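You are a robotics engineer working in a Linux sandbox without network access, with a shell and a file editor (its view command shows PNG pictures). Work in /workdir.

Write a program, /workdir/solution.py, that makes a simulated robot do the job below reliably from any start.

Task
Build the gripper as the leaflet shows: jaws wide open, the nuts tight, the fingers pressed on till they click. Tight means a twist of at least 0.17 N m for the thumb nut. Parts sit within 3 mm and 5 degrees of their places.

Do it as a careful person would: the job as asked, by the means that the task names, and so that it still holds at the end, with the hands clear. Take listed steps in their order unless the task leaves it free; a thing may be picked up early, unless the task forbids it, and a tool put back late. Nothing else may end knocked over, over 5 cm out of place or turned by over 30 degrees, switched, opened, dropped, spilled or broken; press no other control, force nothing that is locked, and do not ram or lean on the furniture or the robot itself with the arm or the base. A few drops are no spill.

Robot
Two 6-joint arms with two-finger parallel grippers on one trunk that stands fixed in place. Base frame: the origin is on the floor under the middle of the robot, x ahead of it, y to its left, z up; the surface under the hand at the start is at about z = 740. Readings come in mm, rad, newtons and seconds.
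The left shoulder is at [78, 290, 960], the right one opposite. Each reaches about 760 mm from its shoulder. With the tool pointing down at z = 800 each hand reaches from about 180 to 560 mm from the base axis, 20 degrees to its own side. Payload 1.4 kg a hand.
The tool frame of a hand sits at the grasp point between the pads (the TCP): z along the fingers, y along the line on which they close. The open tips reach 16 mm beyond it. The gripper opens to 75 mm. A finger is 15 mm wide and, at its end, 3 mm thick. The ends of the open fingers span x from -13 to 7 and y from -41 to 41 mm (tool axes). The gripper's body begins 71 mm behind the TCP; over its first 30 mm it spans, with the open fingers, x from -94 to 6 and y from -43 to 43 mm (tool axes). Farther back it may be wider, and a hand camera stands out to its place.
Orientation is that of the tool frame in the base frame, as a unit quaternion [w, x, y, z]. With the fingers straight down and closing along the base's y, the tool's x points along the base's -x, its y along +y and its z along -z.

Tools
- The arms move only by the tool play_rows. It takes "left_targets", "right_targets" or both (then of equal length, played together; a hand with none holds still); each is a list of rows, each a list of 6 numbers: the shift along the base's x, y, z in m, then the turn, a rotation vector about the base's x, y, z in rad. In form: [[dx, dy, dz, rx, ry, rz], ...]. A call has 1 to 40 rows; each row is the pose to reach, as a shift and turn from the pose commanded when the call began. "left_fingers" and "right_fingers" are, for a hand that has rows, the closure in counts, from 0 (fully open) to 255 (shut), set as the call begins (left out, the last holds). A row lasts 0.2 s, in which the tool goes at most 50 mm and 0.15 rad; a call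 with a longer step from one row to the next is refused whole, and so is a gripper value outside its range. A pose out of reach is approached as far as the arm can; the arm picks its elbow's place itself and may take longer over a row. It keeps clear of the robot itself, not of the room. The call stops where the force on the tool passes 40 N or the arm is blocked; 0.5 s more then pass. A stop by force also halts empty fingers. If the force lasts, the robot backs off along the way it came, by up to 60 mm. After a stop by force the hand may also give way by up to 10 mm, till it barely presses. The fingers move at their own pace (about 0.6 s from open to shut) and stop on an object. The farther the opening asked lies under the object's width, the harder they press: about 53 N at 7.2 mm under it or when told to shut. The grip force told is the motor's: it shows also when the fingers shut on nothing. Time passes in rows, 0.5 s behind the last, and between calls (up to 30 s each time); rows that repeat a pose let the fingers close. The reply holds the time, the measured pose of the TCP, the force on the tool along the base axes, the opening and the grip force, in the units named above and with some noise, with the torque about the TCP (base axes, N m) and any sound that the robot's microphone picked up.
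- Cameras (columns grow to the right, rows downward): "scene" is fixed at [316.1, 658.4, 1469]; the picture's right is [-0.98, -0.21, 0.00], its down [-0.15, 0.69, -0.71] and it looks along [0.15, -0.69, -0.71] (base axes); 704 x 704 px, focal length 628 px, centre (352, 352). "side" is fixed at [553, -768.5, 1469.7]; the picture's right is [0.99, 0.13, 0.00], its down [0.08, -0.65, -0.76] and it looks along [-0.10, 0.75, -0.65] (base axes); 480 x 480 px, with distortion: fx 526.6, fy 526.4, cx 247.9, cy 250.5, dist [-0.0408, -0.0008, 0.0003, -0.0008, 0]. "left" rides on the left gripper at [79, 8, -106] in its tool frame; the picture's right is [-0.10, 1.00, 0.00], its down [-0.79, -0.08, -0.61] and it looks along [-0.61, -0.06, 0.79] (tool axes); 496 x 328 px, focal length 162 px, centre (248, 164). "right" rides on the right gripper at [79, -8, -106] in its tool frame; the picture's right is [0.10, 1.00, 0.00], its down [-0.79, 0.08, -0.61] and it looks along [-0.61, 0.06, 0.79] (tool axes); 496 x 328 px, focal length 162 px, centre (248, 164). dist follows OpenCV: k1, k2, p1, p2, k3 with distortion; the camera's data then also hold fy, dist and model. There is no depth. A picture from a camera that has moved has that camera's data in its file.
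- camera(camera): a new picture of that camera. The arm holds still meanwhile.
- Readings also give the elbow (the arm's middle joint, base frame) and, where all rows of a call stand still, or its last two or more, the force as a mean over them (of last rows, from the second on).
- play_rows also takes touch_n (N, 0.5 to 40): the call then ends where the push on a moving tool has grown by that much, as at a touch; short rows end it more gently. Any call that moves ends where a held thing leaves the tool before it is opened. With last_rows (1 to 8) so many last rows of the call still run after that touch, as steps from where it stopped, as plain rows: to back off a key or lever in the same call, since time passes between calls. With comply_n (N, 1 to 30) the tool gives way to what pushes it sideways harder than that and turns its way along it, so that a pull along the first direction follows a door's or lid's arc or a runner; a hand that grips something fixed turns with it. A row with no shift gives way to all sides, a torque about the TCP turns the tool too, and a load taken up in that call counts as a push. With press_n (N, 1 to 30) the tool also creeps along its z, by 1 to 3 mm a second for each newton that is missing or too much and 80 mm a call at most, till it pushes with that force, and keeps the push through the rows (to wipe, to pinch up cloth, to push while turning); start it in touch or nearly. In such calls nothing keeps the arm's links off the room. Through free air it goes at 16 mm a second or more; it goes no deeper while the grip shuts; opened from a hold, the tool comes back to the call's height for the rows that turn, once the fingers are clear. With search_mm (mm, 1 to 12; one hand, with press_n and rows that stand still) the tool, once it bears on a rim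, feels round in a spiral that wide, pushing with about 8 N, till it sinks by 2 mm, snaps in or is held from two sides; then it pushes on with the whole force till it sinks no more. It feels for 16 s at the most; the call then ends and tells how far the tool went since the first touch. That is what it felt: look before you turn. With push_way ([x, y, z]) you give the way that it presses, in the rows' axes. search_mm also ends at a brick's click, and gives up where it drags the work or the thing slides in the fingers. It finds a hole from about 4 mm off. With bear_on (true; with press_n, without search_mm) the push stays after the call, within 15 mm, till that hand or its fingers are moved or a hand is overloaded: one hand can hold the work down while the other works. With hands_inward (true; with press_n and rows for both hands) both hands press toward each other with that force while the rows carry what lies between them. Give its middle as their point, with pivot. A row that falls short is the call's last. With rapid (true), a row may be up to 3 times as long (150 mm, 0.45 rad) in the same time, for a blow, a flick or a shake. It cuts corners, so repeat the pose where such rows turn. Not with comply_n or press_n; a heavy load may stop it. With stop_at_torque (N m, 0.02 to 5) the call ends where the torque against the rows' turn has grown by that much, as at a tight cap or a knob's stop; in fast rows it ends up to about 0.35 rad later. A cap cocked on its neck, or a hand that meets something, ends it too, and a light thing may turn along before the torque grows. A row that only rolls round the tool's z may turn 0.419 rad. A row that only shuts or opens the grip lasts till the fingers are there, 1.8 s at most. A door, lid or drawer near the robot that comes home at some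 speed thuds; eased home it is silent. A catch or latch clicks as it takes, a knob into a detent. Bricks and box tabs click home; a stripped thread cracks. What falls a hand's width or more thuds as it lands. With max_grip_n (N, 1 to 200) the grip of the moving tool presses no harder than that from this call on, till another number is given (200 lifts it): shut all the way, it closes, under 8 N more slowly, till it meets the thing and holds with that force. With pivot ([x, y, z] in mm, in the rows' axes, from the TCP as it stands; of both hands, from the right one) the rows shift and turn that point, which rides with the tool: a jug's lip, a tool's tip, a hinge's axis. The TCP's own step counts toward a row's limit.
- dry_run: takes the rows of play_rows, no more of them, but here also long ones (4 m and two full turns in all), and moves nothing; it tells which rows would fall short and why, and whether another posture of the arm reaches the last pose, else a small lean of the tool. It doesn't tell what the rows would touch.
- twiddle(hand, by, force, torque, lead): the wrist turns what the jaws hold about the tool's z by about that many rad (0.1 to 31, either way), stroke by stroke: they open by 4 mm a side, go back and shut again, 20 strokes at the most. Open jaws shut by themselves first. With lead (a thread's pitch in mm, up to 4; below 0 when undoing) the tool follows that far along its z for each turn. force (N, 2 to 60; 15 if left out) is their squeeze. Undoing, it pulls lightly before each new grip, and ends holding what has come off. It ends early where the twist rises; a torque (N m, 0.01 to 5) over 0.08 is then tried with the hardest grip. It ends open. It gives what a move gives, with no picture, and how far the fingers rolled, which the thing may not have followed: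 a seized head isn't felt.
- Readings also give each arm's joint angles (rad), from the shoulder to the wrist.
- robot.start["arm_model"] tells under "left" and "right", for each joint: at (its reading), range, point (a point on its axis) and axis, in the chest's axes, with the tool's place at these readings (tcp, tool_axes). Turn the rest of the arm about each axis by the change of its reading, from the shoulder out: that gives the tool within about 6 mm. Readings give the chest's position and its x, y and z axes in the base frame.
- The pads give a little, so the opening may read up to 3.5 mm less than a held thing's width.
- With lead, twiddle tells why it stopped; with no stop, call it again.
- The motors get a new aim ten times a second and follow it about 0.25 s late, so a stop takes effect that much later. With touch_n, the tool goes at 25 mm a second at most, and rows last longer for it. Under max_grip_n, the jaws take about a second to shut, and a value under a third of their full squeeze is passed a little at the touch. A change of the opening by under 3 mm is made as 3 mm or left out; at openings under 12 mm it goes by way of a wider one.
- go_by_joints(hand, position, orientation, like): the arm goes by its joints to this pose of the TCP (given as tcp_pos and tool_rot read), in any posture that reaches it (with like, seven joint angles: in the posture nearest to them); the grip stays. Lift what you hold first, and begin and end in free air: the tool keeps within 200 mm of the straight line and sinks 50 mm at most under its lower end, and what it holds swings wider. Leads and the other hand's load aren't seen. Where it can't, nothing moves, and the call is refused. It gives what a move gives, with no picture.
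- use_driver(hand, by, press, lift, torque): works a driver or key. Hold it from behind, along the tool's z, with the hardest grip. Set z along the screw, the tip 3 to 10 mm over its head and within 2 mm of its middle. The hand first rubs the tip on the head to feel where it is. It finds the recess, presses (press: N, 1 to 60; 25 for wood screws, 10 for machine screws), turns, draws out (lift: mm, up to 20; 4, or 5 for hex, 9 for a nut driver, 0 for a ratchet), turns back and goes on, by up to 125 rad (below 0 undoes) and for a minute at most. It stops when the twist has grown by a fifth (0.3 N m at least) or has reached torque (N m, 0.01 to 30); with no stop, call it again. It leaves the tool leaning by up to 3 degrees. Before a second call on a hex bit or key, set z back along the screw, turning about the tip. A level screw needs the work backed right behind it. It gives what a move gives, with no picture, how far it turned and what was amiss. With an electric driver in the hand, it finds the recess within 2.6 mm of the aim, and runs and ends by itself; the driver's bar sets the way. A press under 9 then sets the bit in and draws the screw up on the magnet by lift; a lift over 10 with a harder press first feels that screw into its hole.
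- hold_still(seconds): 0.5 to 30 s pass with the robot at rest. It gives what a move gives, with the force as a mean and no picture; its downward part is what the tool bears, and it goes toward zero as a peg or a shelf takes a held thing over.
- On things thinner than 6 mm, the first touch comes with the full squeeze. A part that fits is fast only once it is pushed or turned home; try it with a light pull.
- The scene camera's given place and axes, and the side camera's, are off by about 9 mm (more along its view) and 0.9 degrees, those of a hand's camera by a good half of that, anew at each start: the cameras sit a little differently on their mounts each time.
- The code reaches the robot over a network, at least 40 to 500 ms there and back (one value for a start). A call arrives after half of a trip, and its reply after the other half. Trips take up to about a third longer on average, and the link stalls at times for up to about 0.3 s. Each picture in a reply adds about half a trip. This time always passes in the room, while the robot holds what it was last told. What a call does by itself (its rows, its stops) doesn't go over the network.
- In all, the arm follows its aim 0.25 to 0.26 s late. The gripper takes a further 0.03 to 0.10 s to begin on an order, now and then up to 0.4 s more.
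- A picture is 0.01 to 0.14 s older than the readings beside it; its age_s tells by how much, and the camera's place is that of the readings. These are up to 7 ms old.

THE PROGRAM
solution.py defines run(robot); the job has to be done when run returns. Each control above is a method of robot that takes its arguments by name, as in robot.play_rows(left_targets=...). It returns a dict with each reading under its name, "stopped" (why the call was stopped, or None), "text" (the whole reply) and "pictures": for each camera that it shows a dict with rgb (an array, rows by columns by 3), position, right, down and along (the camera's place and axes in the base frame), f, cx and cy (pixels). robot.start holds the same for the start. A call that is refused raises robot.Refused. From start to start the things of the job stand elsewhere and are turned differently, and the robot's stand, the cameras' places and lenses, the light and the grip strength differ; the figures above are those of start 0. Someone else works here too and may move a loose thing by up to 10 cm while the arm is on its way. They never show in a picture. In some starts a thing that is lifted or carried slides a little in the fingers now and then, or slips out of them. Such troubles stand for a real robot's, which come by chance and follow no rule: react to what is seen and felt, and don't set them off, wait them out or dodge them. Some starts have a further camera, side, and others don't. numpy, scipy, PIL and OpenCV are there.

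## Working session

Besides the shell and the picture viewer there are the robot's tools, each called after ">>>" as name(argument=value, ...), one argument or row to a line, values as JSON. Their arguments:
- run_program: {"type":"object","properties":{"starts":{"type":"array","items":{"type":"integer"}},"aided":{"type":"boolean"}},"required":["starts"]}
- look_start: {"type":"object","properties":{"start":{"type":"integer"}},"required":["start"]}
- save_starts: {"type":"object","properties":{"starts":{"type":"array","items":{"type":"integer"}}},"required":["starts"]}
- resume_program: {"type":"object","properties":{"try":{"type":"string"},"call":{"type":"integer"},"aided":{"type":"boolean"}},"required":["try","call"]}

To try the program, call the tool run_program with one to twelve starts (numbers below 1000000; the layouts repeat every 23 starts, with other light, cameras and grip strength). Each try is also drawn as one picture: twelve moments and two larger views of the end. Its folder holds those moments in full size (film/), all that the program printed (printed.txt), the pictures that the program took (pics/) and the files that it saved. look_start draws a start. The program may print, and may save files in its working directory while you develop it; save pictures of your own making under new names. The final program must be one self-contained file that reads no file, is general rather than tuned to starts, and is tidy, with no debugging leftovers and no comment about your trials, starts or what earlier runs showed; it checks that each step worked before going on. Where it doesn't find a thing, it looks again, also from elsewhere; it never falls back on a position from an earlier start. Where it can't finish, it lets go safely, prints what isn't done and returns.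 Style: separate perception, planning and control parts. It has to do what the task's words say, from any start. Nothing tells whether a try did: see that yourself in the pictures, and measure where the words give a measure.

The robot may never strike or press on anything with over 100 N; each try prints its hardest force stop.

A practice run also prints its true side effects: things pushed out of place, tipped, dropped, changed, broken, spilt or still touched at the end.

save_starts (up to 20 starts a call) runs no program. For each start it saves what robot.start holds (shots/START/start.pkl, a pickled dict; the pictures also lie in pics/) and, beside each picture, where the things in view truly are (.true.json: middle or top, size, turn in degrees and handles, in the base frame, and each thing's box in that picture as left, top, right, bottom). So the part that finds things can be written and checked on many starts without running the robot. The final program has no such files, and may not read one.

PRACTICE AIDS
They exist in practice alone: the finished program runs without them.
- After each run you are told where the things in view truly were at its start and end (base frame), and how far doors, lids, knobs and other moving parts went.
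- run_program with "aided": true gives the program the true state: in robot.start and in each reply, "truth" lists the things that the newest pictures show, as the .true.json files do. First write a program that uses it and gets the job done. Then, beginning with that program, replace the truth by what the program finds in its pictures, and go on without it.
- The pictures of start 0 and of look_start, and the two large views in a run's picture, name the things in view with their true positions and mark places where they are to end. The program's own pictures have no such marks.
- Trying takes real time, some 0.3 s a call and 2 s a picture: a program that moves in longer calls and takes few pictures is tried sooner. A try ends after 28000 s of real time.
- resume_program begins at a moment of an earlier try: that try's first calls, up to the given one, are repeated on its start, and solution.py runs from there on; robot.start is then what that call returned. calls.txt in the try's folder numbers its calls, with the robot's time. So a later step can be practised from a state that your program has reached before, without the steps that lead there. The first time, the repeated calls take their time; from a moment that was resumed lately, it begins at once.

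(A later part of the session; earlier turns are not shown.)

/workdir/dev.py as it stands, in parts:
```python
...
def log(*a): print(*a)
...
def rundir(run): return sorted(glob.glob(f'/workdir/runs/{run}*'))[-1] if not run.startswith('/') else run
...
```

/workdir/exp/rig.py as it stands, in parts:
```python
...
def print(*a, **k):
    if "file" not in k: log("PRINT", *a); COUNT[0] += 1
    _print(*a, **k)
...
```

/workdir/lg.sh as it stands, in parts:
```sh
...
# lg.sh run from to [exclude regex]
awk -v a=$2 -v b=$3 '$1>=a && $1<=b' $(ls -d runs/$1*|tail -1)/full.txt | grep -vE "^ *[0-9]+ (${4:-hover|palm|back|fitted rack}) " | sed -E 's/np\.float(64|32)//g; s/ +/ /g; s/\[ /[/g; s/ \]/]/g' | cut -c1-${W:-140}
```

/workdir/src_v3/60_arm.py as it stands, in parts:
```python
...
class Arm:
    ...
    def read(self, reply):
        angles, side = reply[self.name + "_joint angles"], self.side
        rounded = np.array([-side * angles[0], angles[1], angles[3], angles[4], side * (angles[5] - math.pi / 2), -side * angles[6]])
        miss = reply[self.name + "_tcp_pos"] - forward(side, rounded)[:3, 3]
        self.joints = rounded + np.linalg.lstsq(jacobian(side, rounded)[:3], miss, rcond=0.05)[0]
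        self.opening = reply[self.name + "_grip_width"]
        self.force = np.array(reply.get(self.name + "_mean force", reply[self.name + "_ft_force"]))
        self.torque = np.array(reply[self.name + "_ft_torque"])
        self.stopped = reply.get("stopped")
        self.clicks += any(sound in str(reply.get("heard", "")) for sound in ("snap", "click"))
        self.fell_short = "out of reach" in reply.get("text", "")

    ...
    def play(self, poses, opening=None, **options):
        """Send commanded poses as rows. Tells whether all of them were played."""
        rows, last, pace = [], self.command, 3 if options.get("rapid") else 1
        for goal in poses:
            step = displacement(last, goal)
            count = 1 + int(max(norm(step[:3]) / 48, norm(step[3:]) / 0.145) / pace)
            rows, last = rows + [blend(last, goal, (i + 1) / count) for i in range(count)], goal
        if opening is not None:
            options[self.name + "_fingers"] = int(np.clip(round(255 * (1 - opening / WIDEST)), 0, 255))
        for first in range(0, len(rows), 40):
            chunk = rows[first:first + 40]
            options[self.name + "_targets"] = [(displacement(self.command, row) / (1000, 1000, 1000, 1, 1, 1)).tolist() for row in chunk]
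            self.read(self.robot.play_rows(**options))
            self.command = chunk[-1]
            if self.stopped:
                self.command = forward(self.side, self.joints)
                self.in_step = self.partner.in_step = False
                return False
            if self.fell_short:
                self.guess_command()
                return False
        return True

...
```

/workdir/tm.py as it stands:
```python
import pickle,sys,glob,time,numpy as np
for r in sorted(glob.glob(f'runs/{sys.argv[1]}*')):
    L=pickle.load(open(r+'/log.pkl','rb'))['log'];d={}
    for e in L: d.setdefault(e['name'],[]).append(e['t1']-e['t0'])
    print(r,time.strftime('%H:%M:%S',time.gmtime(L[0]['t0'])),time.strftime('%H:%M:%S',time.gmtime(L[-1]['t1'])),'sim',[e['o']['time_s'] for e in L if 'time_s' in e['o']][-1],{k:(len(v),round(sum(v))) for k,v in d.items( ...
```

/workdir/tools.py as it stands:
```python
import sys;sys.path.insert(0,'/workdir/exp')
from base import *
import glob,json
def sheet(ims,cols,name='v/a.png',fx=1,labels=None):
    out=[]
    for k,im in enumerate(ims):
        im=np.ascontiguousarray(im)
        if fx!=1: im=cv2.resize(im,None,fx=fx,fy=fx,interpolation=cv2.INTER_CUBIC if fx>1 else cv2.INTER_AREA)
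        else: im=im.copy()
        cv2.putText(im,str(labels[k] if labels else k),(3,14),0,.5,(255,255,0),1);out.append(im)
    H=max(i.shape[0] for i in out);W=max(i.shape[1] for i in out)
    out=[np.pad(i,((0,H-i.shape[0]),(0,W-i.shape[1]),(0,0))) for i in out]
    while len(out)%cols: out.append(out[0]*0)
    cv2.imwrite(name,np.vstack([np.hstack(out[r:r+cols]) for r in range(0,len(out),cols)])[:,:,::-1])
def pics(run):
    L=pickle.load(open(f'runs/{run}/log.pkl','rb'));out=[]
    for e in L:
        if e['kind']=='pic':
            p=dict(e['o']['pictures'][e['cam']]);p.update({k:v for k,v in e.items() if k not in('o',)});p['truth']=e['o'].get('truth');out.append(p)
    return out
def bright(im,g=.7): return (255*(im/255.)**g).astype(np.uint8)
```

>>> run_program(
  starts=[0,1,2,3,4,6,8,9,12,13,14,21],
  aided=true,
)

```text
start 0: the program ran to its end; ended at 172 s after 79 calls; force stops 0; side effects: gr base is still touched; picture: runs/019_start0/film.png
truly, at the start (base frame, mm): gripper palm middle [571.0, 61.0, 760.0], turned -100.0 degrees; pinion middle [695.0, 80.0, 746.0], turned -32.0 degrees; toothed rack middle [572.0, 192.0, 757.0], turned -7.0 degrees; finger pad middle [493.0, 344.0, 753.0], turned -174.0 degrees; keeper strip middle [519.0, -195.0, 752.0], turned -92.0 degrees; toothed rack middle [553.0, 259.0, 757.0], turned 165.0 degrees; finger pad middle [459.0, 96.0, 753.0], turned -89.0 degrees; keeper strip middle [581.0, -197.0, 752.0], turned -92.0 degrees; guide wheel middle [365.0, 49.0, 746.0], turned 28.0 degrees; guide wheel middle [583.0, -338.0, 746.0], turned 160.0 degrees; guide wheel middle [608.0, -66.0, 746.0], turned -124.0 degrees; guide wheel middle [459.0, -168.0, 746.0], turned -89.0 degrees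; gripper finger middle [374.0, 286.0, 750.0], turned 80.0 degrees; gripper finger middle [537.0, -90.0, 750.0], turned -82.0 degrees; thumb nut middle [464.0, -107.0, 747.0], turned -32.0 degrees; thumb nut middle [666.0, -122.0, 747.0], turned 166.0 degrees
truly, at the end (base frame, mm): gripper palm middle [303.0, -66.0, 766.0], turned -157.0 degrees; pinion middle [695.0, 80.0, 746.0], turned -32.0 degrees; toothed rack middle [572.0, 192.0, 757.0], turned -7.0 degrees; finger pad middle [493.0, 344.0, 753.0], turned -174.0 degrees; keeper strip middle [519.0, -195.0, 752.0], turned -92.0 degrees; toothed rack middle [553.0, 259.0, 757.0], turned 165.0 degrees; finger pad middle [444.0, 94.0, 753.0], turned -117.0 degrees; keeper strip middle [581.0, -197.0, 752.0], turned -92.0 degrees; guide wheel middle [365.0, 49.0, 746.0], turned 28.0 degrees; guide wheel middle [583.0, -338.0, 746.0], turned 160.0 degrees; guide wheel middle [608.0, -66.0, 746.0], turned -124.0 degrees; guide wheel middle [459.0, -168.0, 746.0], turned -89.0 degrees; gripper finger middle [374.0, 286.0, 750.0], turned 80.0 degrees; gripper finger middle [530.0, -95.0, 750.0], turned -62.0 degrees; thumb nut middle [464.0, -107.0, 747.0], turned -32.0 degrees; thumb nut middle [666.0, -122.0, 747.0], turned 166.0 degrees
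Trouble with the palm: the hand did not get where it was sent
Trouble with the palm: the hand did not get where it was sent
Trouble with the palm: the hand did not get where it was sent
Trouble with the palm: the hand did not get where it was sent
Trouble with the palm: the hand did not get where it was sent
Trouble with the palm: the hand did not get where it was sent
Trouble with the palm: the hand did not get where it was sent
Trouble with the palm: the hand did not get where it was sent
Traceback (most recent call last):
  File "solution.py", line 2416, in run
    else: final_run(spy)
          ~~~~~~~~~^^^^^
  File "solution.py", line 2358, in run
    builder.work()
    ~~~~~~~~~~~~^^
  File "solution.py", line 2319, in work
    checkpoint(self)
    ~~~~~~~~~~^^^^^^
  File "solution.py", line 2407, in checkpoint
    if NOW[0] > LIMIT[0] or COUNT[0] > LIMIT[1]: raise RuntimeError("dev limit")
                                                 ^^^^^^^^^^^^^^^^^^^^^^^^^^^^^^^
RuntimeError: dev limit

start 1: the program ran to its end; ended at 145 s after 64 calls; force stops 0; side effects: gr base is still touched; picture: runs/019_start1/film.png
truly, at the start (base frame, mm): gripper palm middle [328.0, 199.0, 760.0], turned -80.0 degrees; pinion middle [554.0, 101.0, 746.0], turned -174.0 degrees; toothed rack middle [657.0, 385.0, 757.0], turned 74.0 degrees; finger pad middle [510.0, 180.0, 753.0], turned 87.0 degrees; keeper strip middle [582.0, -226.0, 752.0], turned -98.0 degrees; toothed rack middle [608.0, 199.0, 757.0], turned -178.0 degrees; finger pad middle [443.0, 238.0, 753.0], turned -17.0 degrees; keeper strip middle [643.0, -235.0, 752.0], turned -98.0 degrees; guide wheel middle [404.0, -89.0, 746.0], turned 31.0 degrees; guide wheel middle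 [473.0, -107.0, 746.0], turned -99.0 degrees; guide wheel middle [478.0, -414.0, 746.0], turned 93.0 degrees; guide wheel middle [335.0, -276.0, 746.0], turned 154.0 degrees; gripper finger middle [378.0, -169.0, 750.0], turned 67.0 degrees; gripper finger middle [555.0, -106.0, 750.0], turned -6.0 degrees; thumb nut middle [571.0, 40.0, 747.0], turned 12.0 degrees; thumb nut middle [459.0, 58.0, 747.0], turned 167.0 degrees
truly, at the end (base frame, mm): gripper palm middle [321.0, 143.0, 782.0], turned -120.0 degrees; pinion middle [554.0, 101.0, 746.0], turned -174.0 degrees; toothed rack middle [657.0, 385.0, 757.0], turned 74.0 degrees; finger pad middle [510.0, 180.0, 753.0], turned 87.0 degrees; keeper strip middle [582.0, -226.0, 752.0], turned -98.0 degrees; toothed rack middle [608.0, 199.0, 757.0], turned -178.0 degrees; finger pad middle [443.0, 238.0, 753.0], turned -17.0 degrees; keeper strip middle [643.0, -235.0, 752.0], turned -98.0 degrees; guide wheel middle [404.0, -89.0, 746.0], turned 31.0 degrees; guide wheel middle [473.0, -107.0, 746.0], turned -99.0 degrees; guide wheel middle [478.0, -414.0, 746.0], turned 93.0 degrees; guide wheel middle [335.0, -276.0, 746.0], turned 154.0 degrees; gripper finger middle [378.0, -169.0, 750.0], turned 67.0 degrees; gripper finger middle [555.0, -106.0, 750.0], turned -6.0 degrees; thumb nut middle [571.0, 40.0, 747.0], turned 12.0 degrees; thumb nut middle [459.0, 58.0, 747.0], turned 167.0 degrees
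Trouble with the palm: the hand did not get where it was sent
Trouble with the palm: the hand did not get where it was sent
Trouble with the palm: the hand did not get where it was sent
Trouble with the palm: the hand did not get where it was sent
Trouble with the palm: the hand did not get where it was sent
Trouble with the palm: the hand did not get where it was sent
Trouble with the palm: the hand did not get where it was sent
Trouble with the palm: the hand did not get where it was sent
Traceback (most recent call last):
  File "solution.py", line 2416, in run
    else: final_run(spy)
          ~~~~~~~~~^^^^^
  File "solution.py", line 2358, in run
    builder.work()
    ~~~~~~~~~~~~^^
  File "solution.py", line 2319, in work
    checkpoint(self)
    ~~~~~~~~~~^^^^^^
  File "solution.py", line 2407, in checkpoint
    if NOW[0] > LIMIT[0] or COUNT[0] > LIMIT[1]: raise RuntimeError("dev limit")
                                                 ^^^^^^^^^^^^^^^^^^^^^^^^^^^^^^^
RuntimeError: dev limit

start 2: the program ran to its end; ended at 299 s after 132 calls; force stops 0; side effects: gr base is still touched; picture: runs/019_start2/film.png
truly, at the start (base frame, mm): gripper palm middle [531.0, 73.0, 760.0], turned -88.0 degrees; pinion middle [363.0, 137.0, 746.0], turned 63.0 degrees; toothed rack middle [637.0, 361.0, 757.0], turned -130.0 degrees; finger pad middle [434.0, 206.0, 753.0], turned 135.0 degrees; keeper strip middle [614.0, -184.0, 752.0], turned -100.0 degrees; toothed rack middle [298.0, 30.0, 757.0], turned -29.0 degrees; finger pad middle [655.0, 97.0, 753.0], turned 5.0 degrees; keeper strip middle [675.0, -195.0, 752.0], turned -100.0 degrees; guide wheel middle [534.0, -164.0, 746.0], turned 7.0 degrees; guide wheel middle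 [418.0, 127.0, 746.0], turned 12.0 degrees; guide wheel middle [284.0, -111.0, 746.0], turned -61.0 degrees; guide wheel middle [251.0, -315.0, 746.0], turned 74.0 degrees; gripper finger middle [476.0, 309.0, 750.0], turned 144.0 degrees; gripper finger middle [582.0, 243.0, 750.0], turned 86.0 degrees; thumb nut middle [492.0, 206.0, 747.0], turned 13.0 degrees; thumb nut middle [645.0, 43.0, 747.0], turned 14.0 degrees
truly, at the end (base frame, mm): gripper palm middle [395.0, -13.0, 778.0], turned 0.0 degrees; pinion middle [363.0, 137.0, 746.0], turned 63.0 degrees; toothed rack middle [637.0, 361.0, 757.0], turned -130.0 degrees; finger pad middle [434.0, 206.0, 753.0], turned 135.0 degrees; keeper strip middle [614.0, -184.0, 752.0], turned -100.0 degrees; toothed rack middle [325.0, 226.0, 757.0], turned -21.0 degrees; finger pad middle [655.0, 97.0, 753.0], turned 5.0 degrees; keeper strip middle [675.0, -195.0, 752.0], turned -100.0 degrees; guide wheel middle [534.0, -164.0, 746.0], turned 7.0 degrees; guide wheel middle [404.0, 121.0, 746.0], turned 8.0 degrees; guide wheel middle [284.0, -111.0, 746.0], turned -61.0 degrees; guide wheel middle [251.0, -315.0, 746.0], turned 74.0 degrees; gripper finger middle [476.0, 309.0, 750.0], turned 144.0 degrees; gripper finger middle [582.0, 243.0, 750.0], turned 86.0 degrees; thumb nut middle [492.0, 206.0, 747.0], turned 13.0 degrees; thumb nut middle [645.0, 43.0, 747.0], turned 14.0 degrees
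Trouble with the palm: the hand did not get where it was sent
Trouble with the palm: the hand did not get where it was sent
Trouble with the palm: the hand did not get where it was sent
Trouble with the palm: the hand did not get where it was sent
Trouble with the palm: the hand did not get where it was sent
Trouble with the palm: the hand did not get where it was sent
Trouble with the palm: the hand did not get where it was sent
Trouble with the palm: the hand did not get where it was sent
Traceback (most recent call last):
  File "solution.py", line 2416, in run
    else: final_run(spy)
          ~~~~~~~~~^^^^^
  File "solution.py", line 2358, in run
    builder.work()
    ~~~~~~~~~~~~^^
  File "solution.py", line 2319, in work
    checkpoint(self)
    ~~~~~~~~~~^^^^^^
  File "solution.py", line 2407, in checkpoint
    if NOW[0] > LIMIT[0] or COUNT[0] > LIMIT[1]: raise RuntimeError("dev limit")
                                                 ^^^^^^^^^^^^^^^^^^^^^^^^^^^^^^^
RuntimeError: dev limit

start 3: the program ran to its end; ended at 2099 s after 691 calls; force stops 0; side effects: none; picture: runs/019_start3/film.png
truly, at the start (base frame, mm): gripper palm middle [346.0, 68.0, 760.0], turned 115.0 degrees; pinion middle [686.0, -38.0, 746.0], turned 114.0 degrees; toothed rack middle [620.0, 256.0, 757.0], turned 32.0 degrees; finger pad middle [468.0, 259.0, 753.0], turned 78.0 degrees; keeper strip middle [506.0, -174.0, 752.0], turned -102.0 degrees; toothed rack middle [386.0, 435.0, 757.0], turned -172.0 degrees; finger pad middle [579.0, 27.0, 753.0], turned -158.0 degrees; keeper strip middle [566.0, -187.0, 752.0], turned -102.0 degrees; guide wheel middle [364.0, -98.0, 746.0], turned -42.0 degrees; guide wheel middle [483.0, -6.0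, 746.0], turned 60.0 degrees; guide wheel middle [672.0, -197.0, 746.0], turned -150.0 degrees; guide wheel middle [537.0, -56.0, 746.0], turned -101.0 degrees; gripper finger middle [539.0, 130.0, 750.0], turned 27.0 degrees; gripper finger middle [681.0, 36.0, 750.0], turned -164.0 degrees; thumb nut middle [628.0, -380.0, 747.0], turned 79.0 degrees; thumb nut middle [255.0, -152.0, 747.0], turned 79.0 degrees
truly, at the end (base frame, mm): gripper palm middle [330.0, 50.0, 760.0], turned 123.0 degrees; pinion middle [330.0, 51.0, 758.0], turned 99.0 degrees; toothed rack middle [305.0, 44.0, 770.0], turned -57.0 degrees; finger pad middle [300.0, 96.0, 824.0], turned 123.0 degrees; keeper strip middle [291.0, 25.0, 768.0], turned -57.0 degrees; toothed rack middle [355.0, 58.0, 770.0], turned 123.0 degrees; finger pad middle [359.0, 6.0, 824.0], turned -58.0 degrees; keeper strip middle [369.0, 75.0, 768.0], turned -57.0 degrees; guide wheel middle [305.0, 2.0, 758.0], turned 23.0 degrees; guide wheel middle [384.0, 53.0, 758.0], turned 175.0 degrees; guide wheel middle [355.0, 98.0, 758.0], turned -74.0 degrees; guide wheel middle [276.0, 48.0, 758.0], turned -46.0 degrees; gripper finger middle [369.0, 13.0, 803.0], turned 122.0 degrees; gripper finger middle [290.0, 89.0, 803.0], turned -57.0 degrees; thumb nut middle [355.0, 98.0, 778.0], turned 136.0 degrees; thumb nut middle [277.0, 48.0, 778.0], turned 152.0 degrees
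The gripper is built.

start 4: the program ran to its end; ended at 163 s after 75 calls; force stops 0; side effects: gr base is still touched; gr base does not stay where it was left; picture: runs/019_start4/film.png
truly, at the start (base frame, mm): gripper palm middle [503.0, 34.0, 760.0], turned 7.0 degrees; pinion middle [408.0, -321.0, 746.0], turned 151.0 degrees; toothed rack middle [496.0, 528.0, 757.0], turned -168.0 degrees; finger pad middle [621.0, 294.0, 753.0], turned 85.0 degrees; keeper strip middle [564.0, -131.0, 752.0], turned -92.0 degrees; toothed rack middle [316.0, 369.0, 757.0], turned 101.0 degrees; finger pad middle [452.0, 226.0, 753.0], turned -16.0 degrees; keeper strip middle [626.0, -133.0, 752.0], turned -92.0 degrees; guide wheel middle [394.0, -78.0, 746.0], turned 3.0 degrees; guide wheel middle [429.0, -131.0, 746.0], turned -64.0 degrees; guide wheel middle [439.0, -180.0, 746.0], turned -13.0 degrees; guide wheel middle [483.0, -176.0, 746.0], turned 95.0 degrees; gripper finger middle [530.0, 264.0, 750.0], turned 4.0 degrees; gripper finger middle [656.0, 117.0, 750.0], turned 25.0 degrees; thumb nut middle [501.0, -260.0, 747.0], turned 50.0 degrees; thumb nut middle [667.0, 206.0, 747.0], turned -127.0 degrees
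truly, at the end (base frame, mm): gripper palm middle [464.0, 58.0, 776.0], turned 23.0 degrees; pinion middle [408.0, -321.0, 746.0], turned 151.0 degrees; toothed rack middle [496.0, 528.0, 757.0], turned -168.0 degrees; finger pad middle [621.0, 294.0, 753.0], turned 85.0 degrees; keeper strip middle [564.0, -131.0, 752.0], turned -92.0 degrees; toothed rack middle [316.0, 369.0, 757.0], turned 101.0 degrees; keeper strip middle [626.0, -133.0, 752.0], turned -92.0 degrees; guide wheel middle [394.0, -78.0, 746.0], turned 3.0 degrees; guide wheel middle [429.0, -131.0, 746.0], turned -64.0 degrees; guide wheel middle [439.0, -180.0, 746.0], turned -13.0 degrees; guide wheel middle [483.0, -176.0, 746.0], turned 95.0 degrees; gripper finger middle [530.0, 264.0, 750.0], turned 4.0 degrees; gripper finger middle [656.0, 117.0, 750.0], turned 25.0 degrees; thumb nut middle [501.0, -260.0, 747.0], turned 50.0 degrees; thumb nut middle [667.0, 206.0, 747.0], turned -127.0 degrees; thumb nut middle [660.0, -26.0, 747.0], turned -175.0 degrees
Trouble with the palm: the hand did not get where it was sent
Trouble with the palm: the hand did not get where it was sent
Trouble with the palm: the hand did not get where it was sent
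Trouble with the palm: the hand did not get where it was sent
Trouble with the palm: the hand did not get where it was sent
Trouble with the palm: the hand did not get where it was sent
Trouble with the palm: the hand did not get where it was sent
Trouble with the palm: the hand did not get where it was sent
Traceback (most recent call last):
  File "solution.py", line 2416, in run
    else: final_run(spy)
          ~~~~~~~~~^^^^^
  File "solution.py", line 2358, in run
    builder.work()
    ~~~~~~~~~~~~^^
  File "solution.py", line 2319, in work
    checkpoint(self)
    ~~~~~~~~~~^^^^^^
  File "solution.py", line 2407, in checkpoint
    if NOW[0] > LIMIT[0] or COUNT[0] > LIMIT[1]: raise RuntimeError("dev limit")
                                                 ^^^^^^^^^^^^^^^^^^^^^^^^^^^^^^^
RuntimeError: dev limit

start 6: the program ran to its end; ended at 166 s after 74 calls; force stops 0; side effects: gr base is still touched; picture: runs/019_start6/film.png
truly, at the start (base frame, mm): gripper palm middle [515.0, -50.0, 760.0], turned -90.0 degrees; pinion middle [615.0, 16.0, 746.0], turned -168.0 degrees; toothed rack middle [384.0, 93.0, 757.0], turned -86.0 degrees; finger pad middle [673.0, 26.0, 753.0], turned 126.0 degrees; keeper strip middle [534.0, -291.0, 752.0], turned -97.0 degrees; toothed rack middle [578.0, 179.0, 757.0], turned 144.0 degrees; finger pad middle [415.0, 266.0, 753.0], turned -7.0 degrees; keeper strip middle [596.0, -299.0, 752.0], turned -97.0 degrees; guide wheel middle [386.0, -281.0, 746.0], turned 40.0 degrees; guide wheel middle [421.0, -32.0, 746.0], turned -145.0 degrees; guide wheel middle [468.0, -247.0, 746.0], turned -164.0 degrees; guide wheel middle [293.0, -356.0, 746.0], turned -41.0 degrees; gripper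 finger middle [553.0, -184.0, 750.0], turned -47.0 degrees; gripper finger middle [578.0, 280.0, 750.0], turned -151.0 degrees; thumb nut middle [294.0, -62.0, 747.0], turned 0.0 degrees; thumb nut middle [378.0, -180.0, 747.0], turned 39.0 degrees
truly, at the end (base frame, mm): gripper palm middle [324.0, 82.0, 771.0], turned 21.0 degrees; pinion middle [615.0, 16.0, 746.0], turned -168.0 degrees; toothed rack middle [438.0, 354.0, 757.0], turned 2.0 degrees; finger pad middle [673.0, 26.0, 753.0], turned 126.0 degrees; keeper strip middle [534.0, -291.0, 752.0], turned -97.0 degrees; toothed rack middle [578.0, 179.0, 757.0], turned 144.0 degrees; finger pad middle [415.0, 266.0, 753.0], turned -7.0 degrees; keeper strip middle [596.0, -299.0, 752.0], turned -97.0 degrees; guide wheel middle [386.0, -281.0, 746.0], turned 40.0 degrees; guide wheel middle [421.0, -32.0, 746.0], turned -145.0 degrees; guide wheel middle [468.0, -247.0, 746.0], turned -164.0 degrees; guide wheel middle [293.0, -356.0, 746.0], turned -41.0 degrees; gripper finger middle [553.0, -184.0, 750.0], turned -47.0 degrees; gripper finger middle [578.0, 280.0, 750.0], turned -151.0 degrees; thumb nut middle [294.0, -62.0, 747.0], turned 0.0 degrees; thumb nut middle [378.0, -180.0, 747.0], turned 39.0 degrees
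Trouble with the palm: the hand did not get where it was sent
Trouble with the palm: the hand did not get where it was sent
Trouble with the palm: the hand did not get where it was sent
Trouble with the palm: the hand did not get where it was sent
Trouble with the palm: the hand did not get where it was sent
Trouble with the palm: the hand did not get where it was sent
Trouble with the palm: the hand did not get where it was sent
Trouble with the palm: the hand did not get where it was sent
Traceback (most recent call last):
  File "solution.py", line 2416, in run
    else: final_run(spy)
          ~~~~~~~~~^^^^^
  File "solution.py", line 2358, in run
    builder.work()
    ~~~~~~~~~~~~^^
  File "solution.py", line 2319, in work
    checkpoint(self)
    ~~~~~~~~~~^^^^^^
  File "solution.py", line 2407, in checkpoint
    if NOW[0] > LIMIT[0] or COUNT[0] > LIMIT[1]: raise RuntimeError("dev limit")
                                                 ^^^^^^^^^^^^^^^^^^^^^^^^^^^^^^^
RuntimeError: dev limit

start 8: the program ran to its end; ended at 169 s after 75 calls; force stops 0; side effects: gr base is still touched; picture: runs/019_start8/film.png
truly, at the start (base frame, mm): gripper palm middle [530.0, -5.0, 760.0], turned -83.0 degrees; pinion middle [349.0, -88.0, 746.0], turned -144.0 degrees; toothed rack middle [331.0, 152.0, 757.0], turned 175.0 degrees; finger pad middle [590.0, 194.0, 753.0], turned -17.0 degrees; keeper strip middle [533.0, -244.0, 752.0], turned -98.0 degrees; toothed rack middle [490.0, 215.0, 757.0], turned 47.0 degrees; finger pad middle [671.0, 10.0, 753.0], turned 109.0 degrees; keeper strip middle [594.0, -253.0, 752.0], turned -98.0 degrees; guide wheel middle [675.0, -46.0, 746.0], turned 166.0 degrees; guide wheel middle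 [340.0, 51.0, 746.0], turned 139.0 degrees; guide wheel middle [539.0, -148.0, 746.0], turned 58.0 degrees; guide wheel middle [564.0, -492.0, 746.0], turned 0.0 degrees; gripper finger middle [538.0, 355.0, 750.0], turned 144.0 degrees; gripper finger middle [659.0, 81.0, 750.0], turned -44.0 degrees; thumb nut middle [429.0, -21.0, 747.0], turned -10.0 degrees; thumb nut middle [677.0, -190.0, 747.0], turned -114.0 degrees
truly, at the end (base frame, mm): gripper palm middle [251.0, -28.0, 774.0], turned -42.0 degrees; pinion middle [439.0, -117.0, 746.0], turned -140.0 degrees; toothed rack middle [331.0, 152.0, 757.0], turned 175.0 degrees; finger pad middle [590.0, 194.0, 753.0], turned -17.0 degrees; keeper strip middle [533.0, -244.0, 752.0], turned -98.0 degrees; toothed rack middle [490.0, 215.0, 757.0], turned 47.0 degrees; finger pad middle [671.0, 10.0, 753.0], turned 109.0 degrees; keeper strip middle [594.0, -253.0, 752.0], turned -98.0 degrees; guide wheel middle [675.0, -46.0, 746.0], turned 166.0 degrees; guide wheel middle [297.0, 121.0, 746.0], turned 147.0 degrees; guide wheel middle [539.0, -148.0, 746.0], turned 58.0 degrees; guide wheel middle [564.0, -492.0, 746.0], turned 0.0 degrees; gripper finger middle [538.0, 355.0, 750.0], turned 144.0 degrees; gripper finger middle [659.0, 81.0, 750.0], turned -44.0 degrees; thumb nut middle [378.0, -16.0, 747.0], turned 6.0 degrees; thumb nut middle [677.0, -190.0, 747.0], turned -114.0 degrees
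Trouble with the palm: the hand did not get where it was sent
Trouble with the palm: the hand did not get where it was sent
Trouble with the palm: the hand did not get where it was sent
Trouble with the palm: the hand did not get where it was sent
Trouble with the palm: the hand did not get where it was sent
Trouble with the palm: the hand did not get where it was sent
Trouble with the palm: the hand did not get where it was sent
Trouble with the palm: the hand did not get where it was sent
Traceback (most recent call last):
  File "solution.py", line 2416, in run
    else: final_run(spy)
          ~~~~~~~~~^^^^^
  File "solution.py", line 2358, in run
    builder.work()
    ~~~~~~~~~~~~^^
  File "solution.py", line 2319, in work
    checkpoint(self)
    ~~~~~~~~~~^^^^^^
  File "solution.py", line 2407, in checkpoint
    if NOW[0] > LIMIT[0] or COUNT[0] > LIMIT[1]: raise RuntimeError("dev limit")
                                                 ^^^^^^^^^^^^^^^^^^^^^^^^^^^^^^^
RuntimeError: dev limit

start 9: the program ran to its end; ended at 217 s after 94 calls; force stops 0; side effects: gr base is still touched; gr base does not stay where it was left; picture: runs/019_start9/film.png
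truly, at the start (base frame, mm): gripper palm middle [620.0, 15.0, 760.0], turned 179.0 degrees; pinion middle [436.0, -58.0, 746.0], turned 106.0 degrees; toothed rack middle [334.0, 125.0, 757.0], turned 117.0 degrees; finger pad middle [557.0, 213.0, 753.0], turned -140.0 degrees; keeper strip middle [530.0, -202.0, 752.0], turned -91.0 degrees; toothed rack middle [255.0, 258.0, 757.0], turned -175.0 degrees; finger pad middle [675.0, 164.0, 753.0], turned -94.0 degrees; keeper strip middle [592.0, -203.0, 752.0], turned -91.0 degrees; guide wheel middle [466.0, -390.0, 746.0], turned 112.0 degrees; guide wheel middle [590.0, -109.0, 746.0], turned -47.0 degrees; guide wheel middle [278.0, -250.0, 746.0], turned -104.0 degrees; guide wheel middle [455.0, -233.0, 746.0], turned 71.0 degrees; gripper finger middle [362.0, -13.0, 750.0], turned 150.0 degrees; gripper finger middle [442.0, 268.0, 750.0], turned -110.0 degrees; thumb nut middle [629.0, 194.0, 747.0], turned 157.0 degrees; thumb nut middle [783.0, -262.0, 747.0], turned -8.0 degrees
truly, at the end (base frame, mm): gripper palm middle [280.0, -80.0, 765.0], turned 144.0 degrees; pinion middle [436.0, -58.0, 746.0], turned 106.0 degrees; toothed rack middle [333.0, 128.0, 757.0], turned 116.0 degrees; finger pad middle [545.0, 129.0, 753.0], turned -155.0 degrees; keeper strip middle [530.0, -202.0, 752.0], turned -91.0 degrees; toothed rack middle [255.0, 258.0, 757.0], turned -175.0 degrees; finger pad middle [675.0, 164.0, 753.0], turned -94.0 degrees; keeper strip middle [592.0, -203.0, 752.0], turned -91.0 degrees; guide wheel middle [466.0, -390.0, 746.0], turned 112.0 degrees; guide wheel middle [590.0, -109.0, 746.0], turned -47.0 degrees; guide wheel middle [278.0, -250.0, 746.0], turned -104.0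 degrees; guide wheel middle [455.0, -233.0, 746.0], turned 71.0 degrees; gripper finger middle [396.0, 177.0, 750.0], turned -80.0 degrees; gripper finger middle [442.0, 268.0, 750.0], turned -110.0 degrees; thumb nut middle [629.0, 194.0, 747.0], turned 157.0 degrees; thumb nut middle [783.0, -262.0, 747.0], turned -8.0 degrees
Trouble with the palm: the hand did not get where it was sent
Trouble with the palm: the hand did not get where it was sent
Trouble with the palm: the hand did not get where it was sent
Trouble with the palm: the hand did not get where it was sent
Trouble with the palm: the hand did not get where it was sent
Trouble with the palm: the hand did not get where it was sent
Trouble with the palm: the hand did not get where it was sent
Trouble with the palm: the hand did not get where it was sent
Traceback (most recent call last):
  File "solution.py", line 2416, in run
    else: final_run(spy)
          ~~~~~~~~~^^^^^
  File "solution.py", line 2358, in run
    builder.work()
    ~~~~~~~~~~~~^^
  File "solution.py", line 2319, in work
    checkpoint(self)
    ~~~~~~~~~~^^^^^^
  File "solution.py", line 2407, in checkpoint
    if NOW[0] > LIMIT[0] or COUNT[0] > LIMIT[1]: raise RuntimeError("dev limit")
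                                                 ^^^^^^^^^^^^^^^^^^^^^^^^^^^^^^^
RuntimeError: dev limit

start 12: the program ran to its end; ended at 143 s after 62 calls; force stops 0; side effects: gr base is still touched; picture: runs/019_start12/film.png
truly, at the start (base frame, mm): gripper palm middle [405.0, 88.0, 760.0], turned 177.0 degrees; pinion middle [569.0, -194.0, 746.0], turned 132.0 degrees; toothed rack middle [554.0, 446.0, 757.0], turned -35.0 degrees; finger pad middle [625.0, 315.0, 753.0], turned 141.0 degrees; keeper strip middle [569.0, -94.0, 752.0], turned -89.0 degrees; toothed rack middle [294.0, 358.0, 757.0], turned -179.0 degrees; finger pad middle [442.0, 211.0, 753.0], turned -113.0 degrees; keeper strip middle [631.0, -94.0, 752.0], turned -89.0 degrees; guide wheel middle [524.0, -252.0, 746.0], turned -8.0 degrees; guide wheel middle [410.0, -297.0, 746.0], turned -92.0 degrees; guide wheel middle [417.0, -111.0, 746.0], turned -130.0 degrees; guide wheel middle [411.0, -40.0, 746.0], turned -94.0 degrees; gripper finger middle [560.0, 149.0, 750.0], turned -141.0 degrees; gripper finger middle [416.0, 318.0, 750.0], turned 21.0 degrees; thumb nut middle [387.0, 227.0, 747.0], turned -129.0 degrees; thumb nut middle [785.0, -130.0, 747.0], turned -60.0 degrees
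truly, at the end (base frame, mm): gripper palm middle [346.0, 91.0, 781.0], turned -159.0 degrees; pinion middle [569.0, -194.0, 746.0], turned 132.0 degrees; toothed rack middle [554.0, 446.0, 757.0], turned -35.0 degrees; finger pad middle [625.0, 315.0, 753.0], turned 141.0 degrees; keeper strip middle [569.0, -94.0, 752.0], turned -89.0 degrees; toothed rack middle [294.0, 358.0, 757.0], turned -179.0 degrees; finger pad middle [442.0, 211.0, 753.0], turned -113.0 degrees; keeper strip middle [631.0, -94.0, 752.0], turned -89.0 degrees; guide wheel middle [524.0, -252.0, 746.0], turned -8.0 degrees; guide wheel middle [410.0, -297.0, 746.0], turned -92.0 degrees; guide wheel middle [417.0, -111.0, 746.0], turned -130.0 degrees; guide wheel middle [411.0, -40.0, 746.0], turned -94.0 degrees; gripper finger middle [560.0, 149.0, 750.0], turned -141.0 degrees; gripper finger middle [416.0, 318.0, 750.0], turned 21.0 degrees; thumb nut middle [387.0, 227.0, 747.0], turned -129.0 degrees; thumb nut middle [785.0, -130.0, 747.0], turned -60.0 degrees
Trouble with the palm: the hand did not get where it was sent
Trouble with the palm: the hand did not get where it was sent
Trouble with the palm: the hand did not get where it was sent
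Trouble with the palm: the hand did not get where it was sent
Trouble with the palm: the hand did not get where it was sent
Trouble with the palm: the hand did not get where it was sent
Trouble with the palm: the hand did not get where it was sent
Trouble with the palm: the hand did not get where it was sent
Traceback (most recent call last):
  File "solution.py", line 2416, in run
    else: final_run(spy)
          ~~~~~~~~~^^^^^
  File "solution.py", line 2358, in run
    builder.work()
    ~~~~~~~~~~~~^^
  File "solution.py", line 2319, in work
    checkpoint(self)
    ~~~~~~~~~~^^^^^^
  File "solution.py", line 2407, in checkpoint
    if NOW[0] > LIMIT[0] or COUNT[0] > LIMIT[1]: raise RuntimeError("dev limit")
                                                 ^^^^^^^^^^^^^^^^^^^^^^^^^^^^^^^
RuntimeError: dev limit

start 13: the program ran to its end; ended at 200 s after 84 calls; force stops 0; side effects: gr base is still touched; gr base does not stay where it was left; picture: runs/019_start13/film.png
truly, at the start (base frame, mm): gripper palm middle [515.0, 50.0, 760.0], turned -90.0 degrees; pinion middle [628.0, -9.0, 746.0], turned 58.0 degrees; toothed rack middle [293.0, 136.0, 757.0], turned -12.0 degrees; finger pad middle [407.0, 377.0, 753.0], turned 110.0 degrees; keeper strip middle [539.0, -208.0, 752.0], turned -79.0 degrees; toothed rack middle [379.0, 36.0, 757.0], turned -126.0 degrees; finger pad middle [615.0, 156.0, 753.0], turned -56.0 degrees; keeper strip middle [599.0, -196.0, 752.0], turned -79.0 degrees; guide wheel middle [336.0, -51.0, 746.0], turned 42.0 degrees; guide wheel middle [476.0, -247.0, 746.0], turned 114.0 degrees; guide wheel middle [544.0, -106.0, 746.0], turned -4.0 degrees; guide wheel middle [766.0, -183.0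, 746.0], turned 176.0 degrees; gripper finger middle [528.0, 291.0, 750.0], turned 59.0 degrees; gripper finger middle [536.0, 196.0, 750.0], turned 70.0 degrees; thumb nut middle [390.0, -147.0, 747.0], turned -54.0 degrees; thumb nut middle [614.0, -293.0, 747.0], turned 180.0 degrees
truly, at the end (base frame, mm): gripper palm middle [454.0, 47.0, 775.0], turned 101.0 degrees; pinion middle [628.0, -9.0, 746.0], turned 58.0 degrees; toothed rack middle [293.0, 136.0, 757.0], turned -12.0 degrees; finger pad middle [407.0, 377.0, 753.0], turned 110.0 degrees; keeper strip middle [539.0, -208.0, 752.0], turned -79.0 degrees; toothed rack middle [396.0, 203.0, 757.0], turned 161.0 degrees; finger pad middle [615.0, 156.0, 753.0], turned -56.0 degrees; keeper strip middle [599.0, -196.0, 752.0], turned -79.0 degrees; guide wheel middle [441.0, 306.0, 746.0], turned 87.0 degrees; guide wheel middle [476.0, -247.0, 746.0], turned 114.0 degrees; guide wheel middle [544.0, -106.0, 746.0], turned -4.0 degrees; guide wheel middle [766.0, -183.0, 746.0], turned 176.0 degrees; gripper finger middle [528.0, 291.0, 750.0], turned 59.0 degrees; gripper finger middle [536.0, 196.0, 750.0], turned 70.0 degrees; thumb nut middle [390.0, -147.0, 747.0], turned -54.0 degrees; thumb nut middle [614.0, -293.0, 747.0], turned 180.0 degrees
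Trouble with the palm: the hand did not get where it was sent
Trouble with the palm: the hand did not get where it was sent
Trouble with the palm: the hand did not get where it was sent
Trouble with the palm: the hand did not get where it was sent
Trouble with the palm: the hand did not get where it was sent
Trouble with the palm: the hand did not get where it was sent
Trouble with the palm: the hand did not get where it was sent
Trouble with the palm: the hand did not get where it was sent
Traceback (most recent call last):
  File "solution.py", line 2416, in run
    else: final_run(spy)
          ~~~~~~~~~^^^^^
  File "solution.py", line 2358, in run
    builder.work()
    ~~~~~~~~~~~~^^
  File "solution.py", line 2319, in work
    checkpoint(self)
    ~~~~~~~~~~^^^^^^
  File "solution.py", line 2407, in checkpoint
    if NOW[0] > LIMIT[0] or COUNT[0] > LIMIT[1]: raise RuntimeError("dev limit")
                                                 ^^^^^^^^^^^^^^^^^^^^^^^^^^^^^^^
RuntimeError: dev limit

start 14: the program ran to its end; ended at 171 s after 74 calls; force stops 0; side effects: gr base is still touched; picture: runs/019_start14/film.png
truly, at the start (base frame, mm): gripper palm middle [506.0, 95.0, 760.0], turned -96.0 degrees; pinion middle [561.0, -87.0, 746.0], turned -129.0 degrees; toothed rack middle [689.0, 71.0, 757.0], turned -87.0 degrees; finger pad middle [495.0, 369.0, 753.0], turned 146.0 degrees; keeper strip middle [601.0, -193.0, 752.0], turned -87.0 degrees; toothed rack middle [341.0, 168.0, 757.0], turned 108.0 degrees; finger pad middle [402.0, 243.0, 753.0], turned 100.0 degrees; keeper strip middle [663.0, -190.0, 752.0], turned -87.0 degrees; guide wheel middle [519.0, -253.0, 746.0], turned -17.0 degrees; guide wheel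 middle [357.0, -125.0, 746.0], turned -167.0 degrees; guide wheel middle [474.0, -74.0, 746.0], turned 80.0 degrees; guide wheel middle [492.0, -204.0, 746.0], turned -51.0 degrees; gripper finger middle [508.0, 265.0, 750.0], turned 174.0 degrees; gripper finger middle [392.0, 372.0, 750.0], turned -160.0 degrees; thumb nut middle [563.0, -31.0, 747.0], turned -42.0 degrees; thumb nut middle [326.0, 43.0, 747.0], turned -7.0 degrees
truly, at the end (base frame, mm): gripper palm middle [527.0, 117.0, 764.0], turned -76.0 degrees; pinion middle [561.0, -87.0, 746.0], turned -129.0 degrees; toothed rack middle [689.0, 71.0, 757.0], turned -87.0 degrees; finger pad middle [495.0, 369.0, 753.0], turned 146.0 degrees; keeper strip middle [601.0, -193.0, 752.0], turned -87.0 degrees; toothed rack middle [341.0, 168.0, 757.0], turned 108.0 degrees; finger pad middle [402.0, 243.0, 753.0], turned 100.0 degrees; keeper strip middle [663.0, -190.0, 752.0], turned -87.0 degrees; guide wheel middle [519.0, -253.0, 746.0], turned -17.0 degrees; guide wheel middle [357.0, -125.0, 746.0], turned -167.0 degrees; guide wheel middle [474.0, -74.0, 746.0], turned 80.0 degrees; guide wheel middle [492.0, -204.0, 746.0], turned -51.0 degrees; gripper finger middle [508.0, 265.0, 750.0], turned 174.0 degrees; gripper finger middle [392.0, 372.0, 750.0], turned -160.0 degrees; thumb nut middle [563.0, -31.0, 747.0], turned -42.0 degrees; thumb nut middle [403.0, 169.0, 747.0], turned 18.0 degrees
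Trouble with the palm: the hand did not get where it was sent
Trouble with the palm: the hand did not get where it was sent
Trouble with the palm: the hand did not get where it was sent
Trouble with the palm: the hand did not get where it was sent
Trouble with the palm: the hand did not get where it was sent
Trouble with the palm: the hand did not get where it was sent
Trouble with the palm: the hand did not get where it was sent
Trouble with the palm: the hand did not get where it was sent
Traceback (most recent call last):
  File "solution.py", line 2416, in run
    else: final_run(spy)
          ~~~~~~~~~^^^^^
  File "solution.py", line 2358, in run
    builder.work()
    ~~~~~~~~~~~~^^
  File "solution.py", line 2319, in work
    checkpoint(self)
    ~~~~~~~~~~^^^^^^
  File "solution.py", line 2407, in checkpoint
    if NOW[0] > LIMIT[0] or COUNT[0] > LIMIT[1]: raise RuntimeError("dev limit")
                                                 ^^^^^^^^^^^^^^^^^^^^^^^^^^^^^^^
RuntimeError: dev limit

start 21: the program ran to its end; ended at 148 s after 56 calls; force stops 0; side effects: gr base is still touched; picture: runs/019_start21/film.png
truly, at the start (base frame, mm): gripper palm middle [556.0, -81.0, 760.0], turned 123.0 degrees; pinion middle [695.0, -66.0, 746.0], turned 13.0 degrees; toothed rack middle [596.0, 190.0, 757.0], turned -15.0 degrees; finger pad middle [456.0, 233.0, 753.0], turned 179.0 degrees; keeper strip middle [541.0, -315.0, 752.0], turned -85.0 degrees; toothed rack middle [463.0, 115.0, 757.0], turned 64.0 degrees; finger pad middle [528.0, 93.0, 753.0], turned -98.0 degrees; keeper strip middle [603.0, -310.0, 752.0], turned -85.0 degrees; guide wheel middle [425.0, -34.0, 746.0], turned -148.0 degrees; guide wheel middle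 [367.0, -350.0, 746.0], turned -172.0 degrees; guide wheel middle [291.0, -257.0, 746.0], turned -159.0 degrees; guide wheel middle [349.0, -217.0, 746.0], turned 130.0 degrees; gripper finger middle [676.0, 85.0, 750.0], turned -9.0 degrees; gripper finger middle [341.0, 263.0, 750.0], turned -142.0 degrees; thumb nut middle [671.0, -432.0, 747.0], turned 142.0 degrees; thumb nut middle [481.0, -291.0, 747.0], turned -96.0 degrees
truly, at the end (base frame, mm): gripper palm middle [301.0, -88.0, 775.0], turned -116.0 degrees; pinion middle [695.0, -66.0, 746.0], turned 13.0 degrees; toothed rack middle [596.0, 190.0, 757.0], turned -15.0 degrees; finger pad middle [456.0, 233.0, 753.0], turned 179.0 degrees; keeper strip middle [541.0, -315.0, 752.0], turned -85.0 degrees; toothed rack middle [463.0, 115.0, 757.0], turned 64.0 degrees; finger pad middle [528.0, 93.0, 753.0], turned -98.0 degrees; keeper strip middle [603.0, -310.0, 752.0], turned -85.0 degrees; guide wheel middle [425.0, -34.0, 746.0], turned -148.0 degrees; guide wheel middle [367.0, -350.0, 746.0], turned -172.0 degrees; guide wheel middle [291.0, -257.0, 746.0], turned -159.0 degrees; guide wheel middle [349.0, -217.0, 746.0], turned 130.0 degrees; gripper finger middle [676.0, 85.0, 750.0], turned -9.0 degrees; gripper finger middle [341.0, 263.0, 750.0], turned -142.0 degrees; thumb nut middle [671.0, -432.0, 747.0], turned 142.0 degrees; thumb nut middle [481.0, -291.0, 747.0], turned -96.0 degrees
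Trouble with the palm: the hand did not get where it was sent
Trouble with the palm: the hand did not get where it was sent
Trouble with the palm: the hand did not get where it was sent
Trouble with the palm: the hand did not get where it was sent
Trouble with the palm: the hand did not get where it was sent
Trouble with the palm: the hand did not get where it was sent
Trouble with the palm: the hand did not get where it was sent
Trouble with the palm: the hand did not get where it was sent
Traceback (most recent call last):
  File "solution.py", line 2416, in run
    else: final_run(spy)
          ~~~~~~~~~^^^^^
  File "solution.py", line 2358, in run
    builder.work()
    ~~~~~~~~~~~~^^
  File "solution.py", line 2319, in work
    checkpoint(self)
    ~~~~~~~~~~^^^^^^
  File "solution.py", line 2407, in checkpoint
    if NOW[0] > LIMIT[0] or COUNT[0] > LIMIT[1]: raise RuntimeError("dev limit")
                                                 ^^^^^^^^^^^^^^^^^^^^^^^^^^^^^^^
RuntimeError: dev limit
```

```bash
cd /workdir; python3 tm.py 019 | sed -n '8,9p'; python3 - <<'EOF'
from dev import *
import re
for s in (0,1,2,4,9,12,14,21):
    L=open(rundir(f'019_start{s}')+'/full.txt').read().splitlines() if s not in(1,2) else open(f'runs/019_start{s}/full.txt').read().splitlines()
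    i=[k for k,l in enumerate(L) if '== palm' in l][0]
    H=[l for l in L[i:] if ' hover ' in l][1:4]
    C=pickle.load(open(f'runs/019_start{s}/log.pkl','rb'))['log'];h=L[i].split()[3]
    F=[np.array(c['o'][h+'_ft_force']) for c in C[-12:] if c['name']=='play_rows'];T=[np.array(c['o'][h+'_ft_torque']) for c in C[-12:] if c['name']=='play_rows']
    print(s,h,[re.sub(' +',' ',x.split('hover')[1]) for x in H[:2]],'F',np.mean(F,0),'T',np.mean(T,0))
EOF
grep -A14 "== palm" runs/018_start0/full.txt | cut -c1-120 | head -16
```

```text
runs/019_start3 21:19:02 22:26:44 sim 2099.1 {'go_by_joints': (9, 8), 'play_rows': (563, 3680), 'camera': (119, 167)} own 207
runs/019_start4 21:19:05 21:22:23 sim 163.2 {'go_by_joints': (2, 2), 'play_rows': (52, 140), 'camera': (21, 27)} own 31
0 left [' [ -7.1 11.9 -16.7 3.5 1.7 0.2]', ' [ -9.9 15. -18.7 3.6 2.3 0.1]'] F [-0.133 -0.225 -6.167] T [ 0.006 -0.007  0.007]
1 left [' [ -0.7 -0.2 -14.5 0. 0.7 0. ]', ' [ -0.8 0.4 -10. 0.2 0.4 -0. ]'] F [-0.058 -0.333 -6.3  ] T [0.018 0.012 0.003]
2 left [' [ 1.6 5.8 -17.1 1.9 -0.6 -0.2]', ' [ 1.6 0.7 -10.6 -0. -0.4 -0.3]'] F [ 0.273  0.173 -2.118] T [0.016 0.014 0.001]
4 left [' [ -6. 6.1 -13.2 1.4 1.2 0.1]', ' [ -6.6 4.1 -18.1 1.2 1.7 -0. ]'] F [-0.233 -0.3   -6.208] T [ 0.003 -0.001  0.01 ]
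9 left [' [ -4.1 13.5 -17.8 3.7 0.4 0.3]', ' [-12. 22.4 -24. 5.4 2.8 0.2]'] F [-0.142 -0.117 -5.333] T [0.032 0.002 0.001]
12 left [' [ -1. 3.2 -14. 1.1 0. -0.1]', ' [ -2.2 0.1 -13.1 0.2 0.2 -0.2]'] F [-0.067  0.067 -6.158] T [ 0.023 -0.001  0.004]
14 left [' [ -0.6 -0.4 -14.7 0.5 0.4 0.1]', ' [ -7. 8.3 -22.2 2.4 1.9 0.1]'] F [-0.575  0.192 -5.8  ] T [-0.035 -0.027  0.003]
21 right [' [ -0.9 1.2 -15.9 0.6 0.4 -0.2]', ' [ 2. -0.1 -11.7 -0.1 -0.3 -0.2]'] F [ 0.133 -0.217 -6.375] T [0.012 0.018 0.008]
 106 == palm left 2.22 tilt [25, 25] 8 [577.6  63.1 740. ] [345. -40. 740.]
 111 hover [ 1.7  0.2 -0.1  0.1  0.1 -0.1]
 111 palm left 0.97 416 [ 0.41  0.21 -0.59 -0.06 -0.07 -0.09]
 114 landed 16.27 [-2.9 -0.5 -1.1] [ 0.1 -0.6  0.5]
 117 landed 16.49 [-3.  -0.6 -1.3] [-1.4  0.4  1.3]
 120 landed 17.07 [-3.3 -1.3 -1.9] [-0.3  0.5  0.8]
 123 landed 18.3 [-3.1 -0.  -3.3] [-0.9  0.3  1.7]
 125 closed 7.4 8
 132 hover [ -8.7  12.1 -16.7   3.1   1.1   0.1]
 132 pic 22 load
 135 put [-9.  11.  -0.7  2.3  1.5  0.5] [-4.7  3.8  7.6]
 149 palm right 0.98 459 [-0.26 -0.2  -0.19 -0.06  0.4   0.07]
 149 pic 23 calib
 153 palm right 1.0 524 [-1.3 -0.6 -0.4 -0.2  0.4  0.3]
 153 pic 24 calib
--
```

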